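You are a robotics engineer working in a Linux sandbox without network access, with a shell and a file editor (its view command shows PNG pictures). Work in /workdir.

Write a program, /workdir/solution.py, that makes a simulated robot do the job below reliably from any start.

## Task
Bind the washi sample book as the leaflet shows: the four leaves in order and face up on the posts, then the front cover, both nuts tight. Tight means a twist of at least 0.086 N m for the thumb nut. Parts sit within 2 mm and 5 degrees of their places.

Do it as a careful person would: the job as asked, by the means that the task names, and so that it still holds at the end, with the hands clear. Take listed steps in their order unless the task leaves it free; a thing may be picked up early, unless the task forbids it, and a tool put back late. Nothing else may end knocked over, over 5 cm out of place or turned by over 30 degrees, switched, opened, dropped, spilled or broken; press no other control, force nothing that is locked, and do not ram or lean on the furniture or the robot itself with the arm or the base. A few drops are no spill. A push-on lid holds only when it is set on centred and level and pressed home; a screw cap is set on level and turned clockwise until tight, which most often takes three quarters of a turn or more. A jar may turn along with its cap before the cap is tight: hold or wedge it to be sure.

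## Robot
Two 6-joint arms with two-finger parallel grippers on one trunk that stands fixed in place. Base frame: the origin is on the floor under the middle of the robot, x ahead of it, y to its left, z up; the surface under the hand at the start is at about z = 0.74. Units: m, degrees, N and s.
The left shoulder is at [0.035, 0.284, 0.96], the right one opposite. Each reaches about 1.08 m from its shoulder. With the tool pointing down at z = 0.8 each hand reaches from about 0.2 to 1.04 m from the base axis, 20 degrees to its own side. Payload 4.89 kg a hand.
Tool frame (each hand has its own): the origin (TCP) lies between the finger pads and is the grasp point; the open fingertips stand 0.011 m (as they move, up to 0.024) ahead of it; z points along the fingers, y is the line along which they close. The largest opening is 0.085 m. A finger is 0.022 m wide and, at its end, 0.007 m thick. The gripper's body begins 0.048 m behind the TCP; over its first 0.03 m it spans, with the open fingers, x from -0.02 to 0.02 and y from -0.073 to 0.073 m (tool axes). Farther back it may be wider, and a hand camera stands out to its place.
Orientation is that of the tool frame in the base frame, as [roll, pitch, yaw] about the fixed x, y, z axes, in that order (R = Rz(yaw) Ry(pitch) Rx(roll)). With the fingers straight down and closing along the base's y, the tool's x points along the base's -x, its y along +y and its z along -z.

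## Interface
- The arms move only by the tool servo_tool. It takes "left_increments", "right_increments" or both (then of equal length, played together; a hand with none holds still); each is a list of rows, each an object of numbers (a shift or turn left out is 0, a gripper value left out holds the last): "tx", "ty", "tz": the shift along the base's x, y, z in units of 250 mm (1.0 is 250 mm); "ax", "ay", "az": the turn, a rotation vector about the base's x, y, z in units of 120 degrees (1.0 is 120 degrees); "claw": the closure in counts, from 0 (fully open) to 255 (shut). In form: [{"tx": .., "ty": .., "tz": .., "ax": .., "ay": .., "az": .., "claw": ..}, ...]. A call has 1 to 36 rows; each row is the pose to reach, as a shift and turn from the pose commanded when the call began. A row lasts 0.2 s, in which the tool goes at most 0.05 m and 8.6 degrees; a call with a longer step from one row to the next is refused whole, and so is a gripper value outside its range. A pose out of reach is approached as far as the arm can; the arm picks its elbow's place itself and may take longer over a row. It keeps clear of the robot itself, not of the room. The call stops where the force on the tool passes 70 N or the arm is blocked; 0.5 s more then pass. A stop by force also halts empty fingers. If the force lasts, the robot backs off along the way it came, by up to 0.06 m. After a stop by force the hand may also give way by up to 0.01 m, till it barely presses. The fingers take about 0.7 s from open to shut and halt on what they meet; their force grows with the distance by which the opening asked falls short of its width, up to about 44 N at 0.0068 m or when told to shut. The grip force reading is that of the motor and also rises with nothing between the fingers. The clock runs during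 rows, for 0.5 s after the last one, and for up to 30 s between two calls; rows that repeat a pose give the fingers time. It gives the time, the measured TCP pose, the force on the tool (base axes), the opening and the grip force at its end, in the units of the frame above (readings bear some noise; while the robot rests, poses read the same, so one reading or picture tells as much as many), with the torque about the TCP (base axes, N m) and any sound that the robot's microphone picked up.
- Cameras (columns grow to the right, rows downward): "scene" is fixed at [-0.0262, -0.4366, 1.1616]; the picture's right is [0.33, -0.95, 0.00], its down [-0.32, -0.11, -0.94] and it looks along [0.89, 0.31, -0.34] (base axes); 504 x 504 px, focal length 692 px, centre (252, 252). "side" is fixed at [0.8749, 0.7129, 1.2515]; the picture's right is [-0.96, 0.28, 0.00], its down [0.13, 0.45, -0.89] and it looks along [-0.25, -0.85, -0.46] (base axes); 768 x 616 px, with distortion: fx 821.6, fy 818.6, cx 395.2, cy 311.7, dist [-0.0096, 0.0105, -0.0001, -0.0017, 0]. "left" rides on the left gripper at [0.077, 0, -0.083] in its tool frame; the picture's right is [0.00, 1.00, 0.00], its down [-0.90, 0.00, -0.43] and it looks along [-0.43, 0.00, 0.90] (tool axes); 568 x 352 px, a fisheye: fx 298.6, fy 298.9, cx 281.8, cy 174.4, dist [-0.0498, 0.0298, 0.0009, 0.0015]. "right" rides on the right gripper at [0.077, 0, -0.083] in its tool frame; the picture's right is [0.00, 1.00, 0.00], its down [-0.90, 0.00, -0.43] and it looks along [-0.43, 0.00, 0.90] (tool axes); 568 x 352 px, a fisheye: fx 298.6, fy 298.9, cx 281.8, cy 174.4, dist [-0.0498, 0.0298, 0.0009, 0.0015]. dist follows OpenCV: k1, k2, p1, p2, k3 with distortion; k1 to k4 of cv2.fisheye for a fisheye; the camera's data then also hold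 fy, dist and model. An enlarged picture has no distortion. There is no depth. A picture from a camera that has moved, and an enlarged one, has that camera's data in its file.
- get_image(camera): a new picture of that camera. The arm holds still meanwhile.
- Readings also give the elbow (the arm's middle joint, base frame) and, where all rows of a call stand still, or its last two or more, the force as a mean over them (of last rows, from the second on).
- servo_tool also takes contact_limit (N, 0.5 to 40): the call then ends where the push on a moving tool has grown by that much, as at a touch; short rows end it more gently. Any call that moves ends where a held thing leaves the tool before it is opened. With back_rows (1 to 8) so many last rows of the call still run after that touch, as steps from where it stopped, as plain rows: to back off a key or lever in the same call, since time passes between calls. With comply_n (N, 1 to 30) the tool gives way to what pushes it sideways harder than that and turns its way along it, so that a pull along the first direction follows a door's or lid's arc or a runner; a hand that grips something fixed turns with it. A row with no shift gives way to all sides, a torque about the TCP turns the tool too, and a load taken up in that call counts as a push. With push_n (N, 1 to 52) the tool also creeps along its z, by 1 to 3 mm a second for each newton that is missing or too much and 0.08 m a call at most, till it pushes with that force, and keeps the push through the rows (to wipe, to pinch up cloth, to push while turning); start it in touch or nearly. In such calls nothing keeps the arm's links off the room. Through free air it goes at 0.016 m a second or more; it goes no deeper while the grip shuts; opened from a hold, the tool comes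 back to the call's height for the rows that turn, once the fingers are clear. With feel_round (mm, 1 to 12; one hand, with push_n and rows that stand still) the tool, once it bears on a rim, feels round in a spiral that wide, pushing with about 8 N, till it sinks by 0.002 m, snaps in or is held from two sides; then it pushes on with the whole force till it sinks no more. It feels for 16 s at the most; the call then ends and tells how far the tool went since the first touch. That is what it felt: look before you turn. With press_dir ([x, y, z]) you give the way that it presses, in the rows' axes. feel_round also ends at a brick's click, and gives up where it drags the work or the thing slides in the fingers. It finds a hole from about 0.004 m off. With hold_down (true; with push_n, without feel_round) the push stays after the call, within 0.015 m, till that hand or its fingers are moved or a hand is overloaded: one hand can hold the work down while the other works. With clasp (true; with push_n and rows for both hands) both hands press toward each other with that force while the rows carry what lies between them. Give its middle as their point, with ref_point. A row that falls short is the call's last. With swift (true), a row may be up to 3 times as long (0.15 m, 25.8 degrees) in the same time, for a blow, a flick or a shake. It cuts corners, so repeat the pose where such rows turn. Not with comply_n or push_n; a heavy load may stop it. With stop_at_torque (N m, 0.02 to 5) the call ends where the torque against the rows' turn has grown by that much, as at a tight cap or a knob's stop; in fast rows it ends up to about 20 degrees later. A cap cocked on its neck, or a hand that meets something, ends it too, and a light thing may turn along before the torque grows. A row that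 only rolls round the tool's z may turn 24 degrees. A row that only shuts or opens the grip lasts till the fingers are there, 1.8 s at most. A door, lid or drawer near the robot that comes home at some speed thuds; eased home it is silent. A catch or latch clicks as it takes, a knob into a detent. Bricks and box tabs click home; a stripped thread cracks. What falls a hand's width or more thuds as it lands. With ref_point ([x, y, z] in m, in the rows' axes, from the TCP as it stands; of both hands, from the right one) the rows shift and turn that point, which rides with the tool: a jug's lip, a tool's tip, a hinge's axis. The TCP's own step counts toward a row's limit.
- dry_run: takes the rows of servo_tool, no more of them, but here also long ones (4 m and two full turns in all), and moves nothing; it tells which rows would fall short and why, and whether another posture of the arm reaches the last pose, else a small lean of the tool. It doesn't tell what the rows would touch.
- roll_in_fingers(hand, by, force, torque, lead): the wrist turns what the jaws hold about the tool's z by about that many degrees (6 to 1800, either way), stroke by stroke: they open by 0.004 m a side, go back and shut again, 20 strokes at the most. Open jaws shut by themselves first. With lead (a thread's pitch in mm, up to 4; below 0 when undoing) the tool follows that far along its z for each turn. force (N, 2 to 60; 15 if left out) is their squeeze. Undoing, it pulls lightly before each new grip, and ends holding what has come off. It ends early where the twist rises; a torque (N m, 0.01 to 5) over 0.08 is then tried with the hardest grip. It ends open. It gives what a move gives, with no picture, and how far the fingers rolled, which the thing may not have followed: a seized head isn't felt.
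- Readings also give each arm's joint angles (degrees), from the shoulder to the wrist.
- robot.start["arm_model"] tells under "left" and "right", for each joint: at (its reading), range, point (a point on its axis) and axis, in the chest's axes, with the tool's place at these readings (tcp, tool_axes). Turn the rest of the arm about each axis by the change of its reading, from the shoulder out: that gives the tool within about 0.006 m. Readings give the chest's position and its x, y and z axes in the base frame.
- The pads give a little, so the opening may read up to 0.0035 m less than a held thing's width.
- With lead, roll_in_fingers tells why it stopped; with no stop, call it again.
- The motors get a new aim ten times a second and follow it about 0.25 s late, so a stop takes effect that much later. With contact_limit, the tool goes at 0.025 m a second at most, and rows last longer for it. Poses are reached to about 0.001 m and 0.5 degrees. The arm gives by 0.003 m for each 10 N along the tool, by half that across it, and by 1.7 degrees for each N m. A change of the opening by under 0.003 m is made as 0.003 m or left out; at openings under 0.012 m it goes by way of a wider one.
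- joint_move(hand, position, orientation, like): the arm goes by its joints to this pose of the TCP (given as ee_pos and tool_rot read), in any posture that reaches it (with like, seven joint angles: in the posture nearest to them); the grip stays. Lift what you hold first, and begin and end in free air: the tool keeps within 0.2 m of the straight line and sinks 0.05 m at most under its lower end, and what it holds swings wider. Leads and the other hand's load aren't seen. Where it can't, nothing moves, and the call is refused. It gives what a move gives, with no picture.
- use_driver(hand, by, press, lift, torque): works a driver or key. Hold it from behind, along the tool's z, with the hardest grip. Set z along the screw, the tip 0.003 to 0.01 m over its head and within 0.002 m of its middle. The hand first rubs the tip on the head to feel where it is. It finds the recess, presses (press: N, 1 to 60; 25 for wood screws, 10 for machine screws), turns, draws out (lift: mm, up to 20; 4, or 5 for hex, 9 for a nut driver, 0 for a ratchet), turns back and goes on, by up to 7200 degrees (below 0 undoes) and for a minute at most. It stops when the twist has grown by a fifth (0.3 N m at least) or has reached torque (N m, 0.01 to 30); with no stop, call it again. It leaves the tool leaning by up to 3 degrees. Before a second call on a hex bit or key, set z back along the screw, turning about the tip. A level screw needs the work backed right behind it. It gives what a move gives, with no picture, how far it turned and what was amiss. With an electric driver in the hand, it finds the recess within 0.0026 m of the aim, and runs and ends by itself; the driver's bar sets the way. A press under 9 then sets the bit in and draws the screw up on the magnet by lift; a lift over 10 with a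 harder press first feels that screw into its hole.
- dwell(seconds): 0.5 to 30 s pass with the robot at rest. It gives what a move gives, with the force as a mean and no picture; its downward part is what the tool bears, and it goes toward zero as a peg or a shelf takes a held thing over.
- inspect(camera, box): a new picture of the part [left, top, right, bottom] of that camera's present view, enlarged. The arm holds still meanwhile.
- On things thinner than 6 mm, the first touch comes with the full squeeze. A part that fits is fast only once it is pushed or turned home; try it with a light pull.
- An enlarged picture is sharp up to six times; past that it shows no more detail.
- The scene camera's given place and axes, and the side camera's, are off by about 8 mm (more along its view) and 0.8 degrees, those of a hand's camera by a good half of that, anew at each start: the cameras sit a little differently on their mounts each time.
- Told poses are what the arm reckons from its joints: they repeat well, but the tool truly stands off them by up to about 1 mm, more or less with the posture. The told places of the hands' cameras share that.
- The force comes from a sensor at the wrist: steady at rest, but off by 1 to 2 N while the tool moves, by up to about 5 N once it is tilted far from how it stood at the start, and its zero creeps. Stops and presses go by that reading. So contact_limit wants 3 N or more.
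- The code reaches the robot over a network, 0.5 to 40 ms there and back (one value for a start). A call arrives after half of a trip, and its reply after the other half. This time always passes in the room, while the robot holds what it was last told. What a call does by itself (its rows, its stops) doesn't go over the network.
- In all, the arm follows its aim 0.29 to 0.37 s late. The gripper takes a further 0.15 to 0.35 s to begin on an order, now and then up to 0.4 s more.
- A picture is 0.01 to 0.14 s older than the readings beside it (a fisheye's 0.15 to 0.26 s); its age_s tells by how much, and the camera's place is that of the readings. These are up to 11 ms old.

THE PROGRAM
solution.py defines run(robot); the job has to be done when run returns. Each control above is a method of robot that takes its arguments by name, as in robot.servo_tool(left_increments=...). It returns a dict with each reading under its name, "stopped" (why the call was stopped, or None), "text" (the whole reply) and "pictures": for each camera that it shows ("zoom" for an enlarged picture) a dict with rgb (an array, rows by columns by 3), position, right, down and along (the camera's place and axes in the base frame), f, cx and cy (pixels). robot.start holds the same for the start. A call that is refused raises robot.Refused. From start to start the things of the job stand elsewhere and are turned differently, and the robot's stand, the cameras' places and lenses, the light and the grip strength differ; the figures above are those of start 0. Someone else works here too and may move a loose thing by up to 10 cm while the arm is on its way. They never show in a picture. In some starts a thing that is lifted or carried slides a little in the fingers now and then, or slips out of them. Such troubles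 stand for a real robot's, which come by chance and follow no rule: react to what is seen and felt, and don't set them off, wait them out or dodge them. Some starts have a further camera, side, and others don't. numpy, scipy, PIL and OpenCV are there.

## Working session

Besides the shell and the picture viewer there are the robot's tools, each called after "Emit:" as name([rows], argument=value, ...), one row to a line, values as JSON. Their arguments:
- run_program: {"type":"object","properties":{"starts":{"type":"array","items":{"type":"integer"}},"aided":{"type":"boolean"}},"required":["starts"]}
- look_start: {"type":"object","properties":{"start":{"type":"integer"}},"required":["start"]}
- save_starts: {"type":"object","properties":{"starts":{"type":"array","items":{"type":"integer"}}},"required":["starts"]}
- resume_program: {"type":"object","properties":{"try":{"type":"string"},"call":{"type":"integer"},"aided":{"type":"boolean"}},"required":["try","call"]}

Start 0 reads:
time: 0.0
left_ee_pos: [0.6247, 0.1798, 1.0549]
left_tool_rot: [180.0, 0.1, 180.0]
left_contact_force: [0.0, 0.0, 0.0]
left_torque: [0.0, 0.0, 0.0]
left_finger_gap: 0.0853
left_grip_force: 0.0
left_joint angles: [10.4, 15.5, 0.0, 85.2, 100.8, 90.0, 10.4]
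left_elbow: [0.1701, 0.3931, 1.3699]
right_ee_pos: [0.6674, -0.3072, 1.0685]
right_tool_rot: [-180.0, 0.0, 179.9]
right_contact_force: [0.0, 0.0, 0.0]
right_torque: [0.0, 0.0, 0.0]
right_finger_gap: 0.0853
right_grip_force: 0.1
right_joint angles: [-2.0, 15.8, 0.0, 82.8, 98.5, 90.0, -1.9]
right_elbow: [0.176, -0.417, 1.369]
chest position: [-0.0001, 0.0001, 0.96]
chest axes: [[1.0, -0.0002, 0.0], [0.0002, 1.0, 0.0], [0.0, 0.0, 1.0]]
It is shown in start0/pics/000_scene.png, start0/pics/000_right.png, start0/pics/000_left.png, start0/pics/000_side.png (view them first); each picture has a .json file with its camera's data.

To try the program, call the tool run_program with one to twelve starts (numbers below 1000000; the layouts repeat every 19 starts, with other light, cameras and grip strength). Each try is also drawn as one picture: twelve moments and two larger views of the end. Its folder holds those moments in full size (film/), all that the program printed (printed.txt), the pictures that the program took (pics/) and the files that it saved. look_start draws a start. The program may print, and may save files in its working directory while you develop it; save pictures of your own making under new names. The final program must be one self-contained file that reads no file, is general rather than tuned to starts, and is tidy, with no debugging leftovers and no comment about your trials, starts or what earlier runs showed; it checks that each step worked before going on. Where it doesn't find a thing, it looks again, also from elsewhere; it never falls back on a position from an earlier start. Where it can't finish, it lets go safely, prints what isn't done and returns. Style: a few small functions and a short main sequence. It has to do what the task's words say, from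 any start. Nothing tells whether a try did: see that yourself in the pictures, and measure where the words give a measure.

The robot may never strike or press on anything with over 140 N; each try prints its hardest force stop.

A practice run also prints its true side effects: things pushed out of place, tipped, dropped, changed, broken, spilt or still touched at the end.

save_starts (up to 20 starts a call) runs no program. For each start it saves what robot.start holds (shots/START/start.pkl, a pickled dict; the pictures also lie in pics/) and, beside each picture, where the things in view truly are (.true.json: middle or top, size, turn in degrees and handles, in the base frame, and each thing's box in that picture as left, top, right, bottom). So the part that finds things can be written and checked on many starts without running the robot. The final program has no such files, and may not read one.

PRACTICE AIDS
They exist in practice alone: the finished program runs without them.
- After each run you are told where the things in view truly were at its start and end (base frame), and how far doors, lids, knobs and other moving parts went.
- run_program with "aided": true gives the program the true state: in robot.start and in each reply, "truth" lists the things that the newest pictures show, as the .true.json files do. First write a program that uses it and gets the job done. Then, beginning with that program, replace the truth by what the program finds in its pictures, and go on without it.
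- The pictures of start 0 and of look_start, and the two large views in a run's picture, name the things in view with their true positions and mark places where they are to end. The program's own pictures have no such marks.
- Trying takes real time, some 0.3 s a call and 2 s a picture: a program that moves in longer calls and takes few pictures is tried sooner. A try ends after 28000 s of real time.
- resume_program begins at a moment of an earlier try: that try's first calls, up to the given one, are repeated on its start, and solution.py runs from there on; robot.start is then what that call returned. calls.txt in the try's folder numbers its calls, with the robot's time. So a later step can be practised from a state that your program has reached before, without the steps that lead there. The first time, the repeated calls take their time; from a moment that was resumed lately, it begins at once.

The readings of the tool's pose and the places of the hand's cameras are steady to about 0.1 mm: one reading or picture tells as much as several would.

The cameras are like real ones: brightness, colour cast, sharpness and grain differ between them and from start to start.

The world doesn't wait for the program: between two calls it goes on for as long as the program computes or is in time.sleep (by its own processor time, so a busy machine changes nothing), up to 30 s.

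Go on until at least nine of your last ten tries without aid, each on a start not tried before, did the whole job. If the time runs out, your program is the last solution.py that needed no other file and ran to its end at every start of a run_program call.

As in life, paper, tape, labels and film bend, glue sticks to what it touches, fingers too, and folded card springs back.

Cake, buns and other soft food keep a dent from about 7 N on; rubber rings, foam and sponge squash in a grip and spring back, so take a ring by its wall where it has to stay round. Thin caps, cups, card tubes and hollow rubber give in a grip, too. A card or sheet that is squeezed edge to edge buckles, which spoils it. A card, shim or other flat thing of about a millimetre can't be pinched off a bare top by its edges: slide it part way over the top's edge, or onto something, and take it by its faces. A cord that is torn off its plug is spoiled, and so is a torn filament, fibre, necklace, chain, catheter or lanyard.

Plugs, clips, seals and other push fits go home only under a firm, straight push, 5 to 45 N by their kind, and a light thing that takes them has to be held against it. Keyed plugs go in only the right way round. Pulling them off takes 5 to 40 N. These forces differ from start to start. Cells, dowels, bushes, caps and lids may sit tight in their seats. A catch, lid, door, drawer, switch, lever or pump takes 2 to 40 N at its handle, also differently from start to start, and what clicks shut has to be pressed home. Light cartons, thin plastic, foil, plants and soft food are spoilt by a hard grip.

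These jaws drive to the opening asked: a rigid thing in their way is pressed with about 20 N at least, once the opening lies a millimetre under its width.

```bash
cd /workdir; ls -laR . | head -60; nproc; free -g; python3 -c "import numpy, scipy, cv2, PIL; print(numpy.__version__, scipy.__version__, cv2.__version__, PIL.__version__)"; for f in start0/pics/*.json; do echo $f; cat $f; echo; done
```

```text
.:
total 16
drwxr-xr-x  4 agent agent 4096 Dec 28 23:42 .
drwxr-xr-x 22 root  root  4096 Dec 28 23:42 ..
drwxr-xr-x  2 agent agent 4096 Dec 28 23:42 pics
drwxr-xr-x  3 agent agent 4096 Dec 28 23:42 start0

./pics:
total 8
drwxr-xr-x 2 agent agent 4096 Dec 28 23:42 .
drwxr-xr-x 4 agent agent 4096 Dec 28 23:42 ..

./start0:
total 12
drwxr-xr-x 3 agent agent 4096 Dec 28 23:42 .
drwxr-xr-x 4 agent agent 4096 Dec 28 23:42 ..
drwxr-xr-x 2 agent agent 4096 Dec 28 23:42 pics

./start0/pics:
total 1836
drwxr-xr-x 2 agent agent   4096 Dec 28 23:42 .
drwxr-xr-x 3 agent agent   4096 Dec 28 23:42 ..
-rw-r--r-- 1 agent agent    270 Jan  1  1970 000_left.json
-rw-r--r-- 1 agent agent 338547 Jan  1  1970 000_left.png
-rw-r--r-- 1 agent agent    270 Jan  1  1970 000_right.json
-rw-r--r-- 1 agent agent 395272 Jan  1  1970 000_right.png
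-rw-r--r-- 1 agent agent    199 Jan  1  1970 000_scene.json
-rw-r--r-- 1 agent agent 439382 Jan  1  1970 000_scene.png
-rw-r--r-- 1 agent agent    278 Jan  1  1970 000_side.json
-rw-r--r-- 1 agent agent 673125 Jan  1  1970 000_side.png
2
               total        used        free      shared  buff/cache   available
Mem:               3           0           3           0           0           3
Swap:              0           0           0
2.3.5 1.16.1 4.12.0 12.3.0
start0/pics/000_left.json
{"position": [0.5482, 0.1789, 1.138], "right": [0.0008, 1.0, 0.0014], "down": [0.9022, -0.0014, 0.4314], "along": [0.4314, 0.0009, -0.9022], "f": 298.6, "cx": 281.8, "cy": 174.4, "fy": 298.9, "dist": [-0.0498, 0.0298, 0.0009, 0.0015], "model": "fisheye", "age_s": 0.255}
start0/pics/000_right.json
{"position": [0.5901, -0.3073, 1.1511], "right": [0.002, 1.0, 0.0021], "down": [0.9027, -0.0028, 0.4303], "along": [0.4303, 0.0011, -0.9027], "f": 298.6, "cx": 281.8, "cy": 174.4, "fy": 298.9, "dist": [-0.0498, 0.0298, 0.0009, 0.0015], "model": "fisheye", "age_s": 0.24}
start0/pics/000_scene.json
{"position": [-0.0262, -0.4366, 1.1616], "right": [0.3258, -0.9454, 0.0], "down": [-0.3198, -0.1102, -0.941], "along": [0.8897, 0.3066, -0.3383], "f": 692.4, "cx": 252.0, "cy": 252.0, "age_s": 0.105}
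start0/pics/000_side.json
{"position": [0.8749, 0.7129, 1.2515], "right": [-0.9602, 0.2794, 0.0], "down": [0.1296, 0.4454, -0.8859], "along": [-0.2476, -0.8506, -0.4638], "f": 821.6, "cx": 395.2, "cy": 311.7, "fy": 818.6, "dist": [-0.0096, 0.0105, -0.0001, -0.0017, 0], "model": "radial", "age_s": 0.097}
```

View /workdir/start0/pics/000_scene.png

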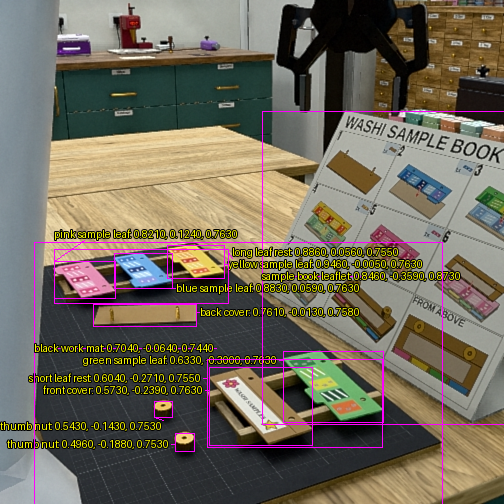

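View /workdir/start0/pics/000_side.png

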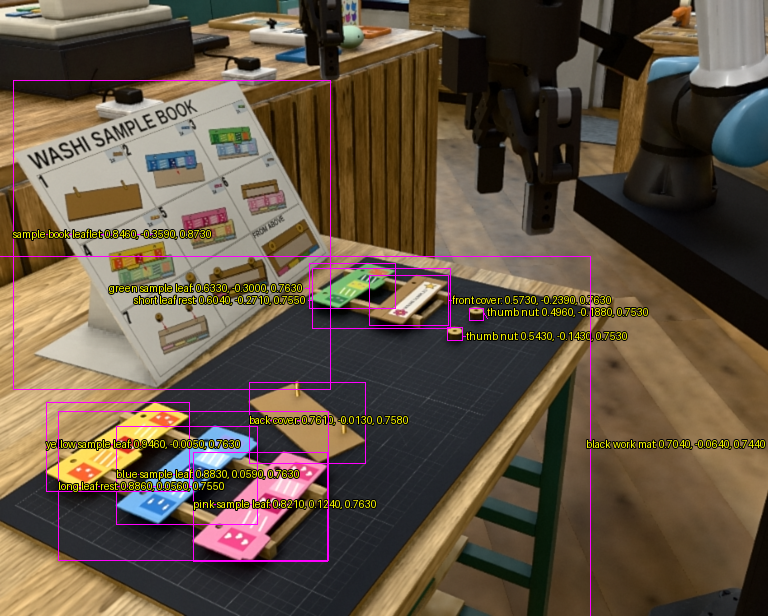

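View /workdir/start0/pics/000_left.png

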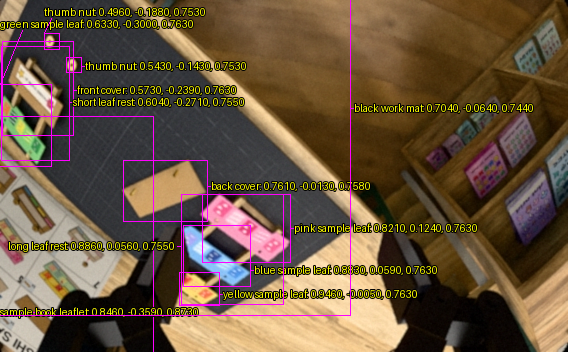

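View /workdir/start0/pics/000_right.png

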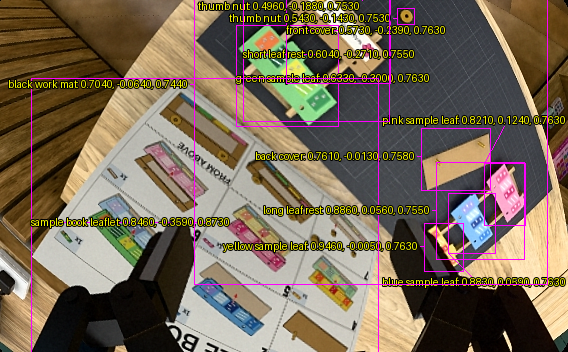

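Emit:
save_starts(starts=[0,1,2,3,4,5,6,7,8,9,10,11,12,13,14,15,16,17,18,19])

```text
shots/0: start.pkl, pics/000_scene.true.json, pics/000_right.true.json, pics/000_left.true.json, pics/000_side.true.json
shots/1: start.pkl, pics/000_scene.true.json, pics/000_right.true.json, pics/000_left.true.json, pics/000_side.true.json
shots/2: start.pkl, pics/000_scene.true.json, pics/000_right.true.json, pics/000_left.true.json, pics/000_side.true.json
shots/3: start.pkl, pics/000_scene.true.json, pics/000_right.true.json, pics/000_left.true.json, pics/000_side.true.json
shots/4: start.pkl, pics/000_scene.true.json, pics/000_right.true.json, pics/000_left.true.json, pics/000_side.true.json
shots/5: start.pkl, pics/000_scene.true.json, pics/000_right.true.json, pics/000_left.true.json, pics/000_side.true.json
shots/6: start.pkl, pics/000_scene.true.json, pics/000_right.true.json, pics/000_left.true.json, pics/000_side.true.json
shots/7: start.pkl, pics/000_scene.true.json, pics/000_right.true.json, pics/000_left.true.json, pics/000_side.true.json
shots/8: start.pkl, pics/000_scene.true.json, pics/000_right.true.json, pics/000_left.true.json, pics/000_side.true.json
shots/9: start.pkl, pics/000_scene.true.json, pics/000_right.true.json, pics/000_left.true.json, pics/000_side.true.json
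shots/10: start.pkl, pics/000_scene.true.json, pics/000_right.true.json, pics/000_left.true.json, pics/000_side.true.json
shots/11: start.pkl, pics/000_scene.true.json, pics/000_right.true.json, pics/000_left.true.json, pics/000_side.true.json
shots/12: start.pkl, pics/000_scene.true.json, pics/000_right.true.json, pics/000_left.true.json, pics/000_side.true.json
shots/13: start.pkl, pics/000_scene.true.json, pics/000_right.true.json, pics/000_left.true.json, pics/000_side.true.json
shots/14: start.pkl, pics/000_scene.true.json, pics/000_right.true.json, pics/000_left.true.json, pics/000_side.true.json
shots/15: start.pkl, pics/000_scene.true.json, pics/000_right.true.json, pics/000_left.true.json, pics/000_side.true.json
shots/16: start.pkl, pics/000_scene.true.json, pics/000_right.true.json, pics/000_left.true.json, pics/000_side.true.json
shots/17: start.pkl, pics/000_scene.true.json, pics/000_right.true.json, pics/000_left.true.json, pics/000_side.true.json
shots/18: start.pkl, pics/000_scene.true.json, pics/000_right.true.json, pics/000_left.true.json, pics/000_side.true.json
shots/19: start.pkl, pics/000_scene.true.json, pics/000_right.true.json, pics/000_left.true.json, pics/000_side.true.json
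```

```bash
cd /workdir; ls shots/0 shots/0/pics; cat shots/0/pics/000_scene.true.json; echo; python3 -c "
import pickle
s=pickle.load(open('shots/0/start.pkl','rb'))
for k,v in s.items():
    if k=='pictures':
        for c,p in v.items(): print(c,{a:(b if a!='rgb' else b.shape) for a,b in p.items()})
    else: print(k,repr(v))
"
```

```text
shots/0:
pics
start.pkl

shots/0/pics:
000_left.json
000_left.png
000_left.true.json
000_right.json
000_right.png
000_right.true.json
000_scene.json
000_scene.png
000_scene.true.json
000_side.json
000_side.png
000_side.true.json
{"time_s": 0.0, "things": [{"name": "back cover", "centre": [0.761, -0.013, 0.758], "size": [0.14, 0.058, 0.021], "yaw": 112.0, "tilt": 0, "foot_top_z": [0.748, 0.769], "box": [93, 304, 196, 326]}, {"name": "blue sample leaf", "centre": [0.883, 0.059, 0.763], "size": [0.14, 0.058, 0.002], "yaw": -134.0, "tilt": 0, "foot_top_z": [0.762, 0.764], "box": [114, 253, 172, 288]}, {"name": "green sample leaf", "centre": [0.633, -0.3, 0.763], "size": [0.14, 0.058, 0.002], "yaw": -139.0, "tilt": 0, "foot_top_z": [0.762, 0.764], "box": [283, 351, 383, 422]}, {"name": "yellow sample leaf", "centre": [0.946, -0.005, 0.763], "size": [0.14, 0.058, 0.002], "yaw": -138.0, "tilt": 0, "foot_top_z": [0.762, 0.764], "box": [167, 245, 224, 278]}, {"name": "pink sample leaf", "centre": [0.821, 0.124, 0.763], "size": [0.14, 0.058, 0.002], "yaw": -133.0, "tilt": 0, "foot_top_z": [0.762, 0.764], "box": [54, 261, 115, 298]}, {"name": "front cover", "centre": [0.573, -0.239, 0.763], "size": [0.14, 0.05, 0.003], "yaw": -134.0, "tilt": 0, "foot_top_z": [0.762, 0.765], "box": [209, 367, 312, 445]}, {"name": "thumb nut", "centre": [0.543, -0.143, 0.753], "size": [0.018, 0.018, 0.011], "yaw": -136.0, "tilt": 0, "foot_top_z": [0.748, 0.759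], "box": [154, 401, 172, 417]}, {"name": "thumb nut", "centre": [0.496, -0.188, 0.753], "size": [0.018, 0.018, 0.011], "yaw": -136.0, "tilt": 0, "foot_top_z": [0.748, 0.759], "box": [175, 433, 194, 451]}, {"name": "sample book leaflet", "centre": [0.846, -0.359, 0.873], "size": [0.42, 0.193, 0.265], "yaw": -131.0, "tilt": 0, "foot_top_z": [0.74, 1.005], "box": [262, 111, 504, 424]}, {"name": "short leaf rest", "centre": [0.604, -0.271, 0.755], "size": [0.09, 0.17, 0.014], "yaw": -136.0, "tilt": 0, "foot_top_z": [0.748, 0.762], "box": [207, 359, 382, 447]}, {"name": "black work mat", "centre": [0.704, -0.064, 0.744], "size": [0.68, 0.36, 0.008], "yaw": -136.0, "tilt": 0, "foot_top_z": [0.74, 0.748], "box": [34, 242, 442, 504]}, {"name": "long leaf rest", "centre": [0.886, 0.056, 0.755], "size": [0.09, 0.26, 0.014], "yaw": -136.0, "tilt": 0, "foot_top_z": [0.748, 0.762], "box": [54, 249, 228, 303]}]}
stopped None
text 'time: 0.0\nleft_ee_pos: [0.6247, 0.1798, 1.0549]\nleft_tool_rot: [180.0, 0.1, 180.0]\nleft_contact_force: [0.0, 0.0, 0.0]\nleft_torque: [0.0, 0.0, 0.0]\nleft_finger_gap: 0.0853\nleft_grip_force: 0.0\nleft_joint angles: [10.4, 15.5, 0.0, 85.2, 100.8, 90.0, 10.4]\nleft_elbow: [0.1701, 0.3931, 1.3699]\nright_ee_pos: [0.6674, -0.3072, 1.0685]\nright_tool_rot: [-180.0, 0.0, 179.9]\nright_contact_force: [0.0, 0.0, 0.0]\nright_torque: [0.0, 0.0, 0.0]\nright_finger_gap: 0.0853\nright_grip_force: 0.1\nright_joint angles: [-2.0, 15.8, 0.0, 82.8, 98.5, 90.0, -1.9]\nright_elbow: [0.176, -0.417, 1.369]\nchest position: [-0.0001, 0.0001, 0.96]\nchest axes: [[1.0, -0.0002, 0.0], [0.0002, 1.0, 0.0], [0.0, 0.0, 1.0]]'
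time 0.0
left_ee_pos [0.6247, 0.1798, 1.0549]
left_tool_rot [180.0, 0.1, 180.0]
left_contact_force [0.0, 0.0, 0.0]
left_torque [0.0, 0.0, 0.0]
left_finger_gap 0.0853
left_grip_force 0.0
left_joint angles [10.4, 15.5, 0.0, 85.2, 100.8, 90.0, 10.4]
left_elbow [0.1701, 0.3931, 1.3699]
right_ee_pos [0.6674, -0.3072, 1.0685]
right_tool_rot [-180.0, 0.0, 179.9]
right_contact_force [0.0, 0.0, 0.0]
right_torque [0.0, 0.0, 0.0]
right_finger_gap 0.0853
right_grip_force 0.1
right_joint angles [-2.0, 15.8, 0.0, 82.8, 98.5, 90.0, -1.9]
right_elbow [0.176, -0.417, 1.369]
chest position [-0.0001, 0.0001, 0.96]
chest axes [[1.0, -0.0002, 0.0], [0.0002, 1.0, 0.0], [0.0, 0.0, 1.0]]
scene {'position': array([-0.0262, -0.4366,  1.1616]), 'right': array([ 0.3258, -0.9454,  0.    ]), 'down': array([-0.3198, -0.1102, -0.941 ]), 'along': array([ 0.8897,  0.3066, -0.3383]), 'f': 692.4, 'cx': 252.0, 'cy': 252.0, 'age_s': 0.105, 'rgb': (504, 504, 3)}
right {'position': array([ 0.5901, -0.3073,  1.1511]), 'right': array([0.002 , 1.    , 0.0021]), 'down': array([ 0.9027, -0.0028,  0.4303]), 'along': array([ 0.4303,  0.0011, -0.9027]), 'f': 298.6, 'cx': 281.8, 'cy': 174.4, 'fy': 298.9, 'dist': array([-0.0498,  0.0298,  0.0009,  0.0015]), 'model': 'fisheye', 'age_s': 0.24, 'rgb': (352, 568, 3)}
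left {'position': array([0.5482, 0.1789, 1.138 ]), 'right': array([8.0e-04, 1.0e+00, 1.4e-03]), 'down': array([ 0.9022, -0.0014,  0.4314]), 'along': array([ 4.314e-01,  9.000e-04, -9.022e-01]), 'f': 298.6, 'cx': 281.8, 'cy': 174.4, 'fy': 298.9, 'dist': array([-0.0498,  0.0298,  0.0009,  0.0015]), 'model': 'fisheye', 'age_s': 0.255, 'rgb': (352, 568, 3)}
side {'position': array([0.8749, 0.7129, 1.2515]), 'right': array([-0.9602,  0.2794,  0.    ]), 'down': array([ 0.1296,  0.4454, -0.8859]), 'along': array([-0.2476, -0.8506, -0.4638]), 'f': 821.6, 'cx': 395.2, 'cy': 311.7, 'fy': 818.6, 'dist': array([-0.0096,  0.0105, -0.0001, -0.0017,  0.    ]), 'model': 'radial', 'age_s': 0.097, 'rgb': (616, 768, 3)}
arm_model {'left': {'at': [10.43, 15.47, 0.0, 85.24, 100.79, 90.01, 10.39], 'range': [[-170.0, 170.0], [-95.0, 112.0], [0.0, 0.0], [2.0, 164.0], [-66.0, 273.0], [-170.0, 170.0], [-175.0, 175.0]], 'point': [[0.06, 0.42, 0.0], [0.035, 0.2843, 0.0], [0.035, 0.2843, 0.0], [0.1702, 0.3926, 0.4096], [0.549, 0.3229, 0.3368], [0.526, 0.198, 0.3368], [0.6245, 0.1799, 0.2369]], 'axis': [[0.0, 0.0, -1.0], [0.181, 0.9835, 0.0], [0.0, 0.0, 0.0], [0.181, 0.9835, 0.0], [-0.181, -0.9835, 0.0], [0.9835, -0.181, 0.0014], [-0.0014, 0.0001, 1.0]], 'slides': [False, False, False, False, False, False, False], 'tcp': [0.6247, 0.1799, 0.0949], 'tool_axes': [[-1.0, 0.0006, -0.0014], [0.0006, 1.0, -0.0001], [0.0014, -0.0001, -1.0]]}, 'right': {'at': [-2.01, 15.78, 0.0, 82.78, 98.55, 89.96, -1.94], 'range': [[-170.0, 170.0], [-95.0, 112.0], [0.0, 0.0], [2.0, 164.0], [-66.0, 273.0], [-170.0, 170.0], [-175.0, 175.0]], 'point': [[0.06, -0.42, 0.0], [0.0648, -0.2821, 0.0], [0.0648, -0.2821, 0.0], [0.1757, -0.4171, 0.409], [0.5631, -0.4306, 0.3507], [0.5676, -0.3037, 0.3507], [0.6675, -0.3071, 0.2506]], 'axis':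 [[0.0, 0.0, 1.0], [0.035, 0.9994, 0.0], [0.0, 0.0, 0.0], [0.035, 0.9994, 0.0], [-0.035, -0.9994, 0.0], [-0.9994, 0.035, 0.0002], [-0.0002, 0.0008, -1.0]], 'slides': [False, False, False, False, False, False, False], 'tcp': [0.6675, -0.307, 0.1086], 'tool_axes': [[-1.0, 0.0012, 0.0002], [0.0012, 1.0, 0.0008], [-0.0002, 0.0008, -1.0]]}}
```

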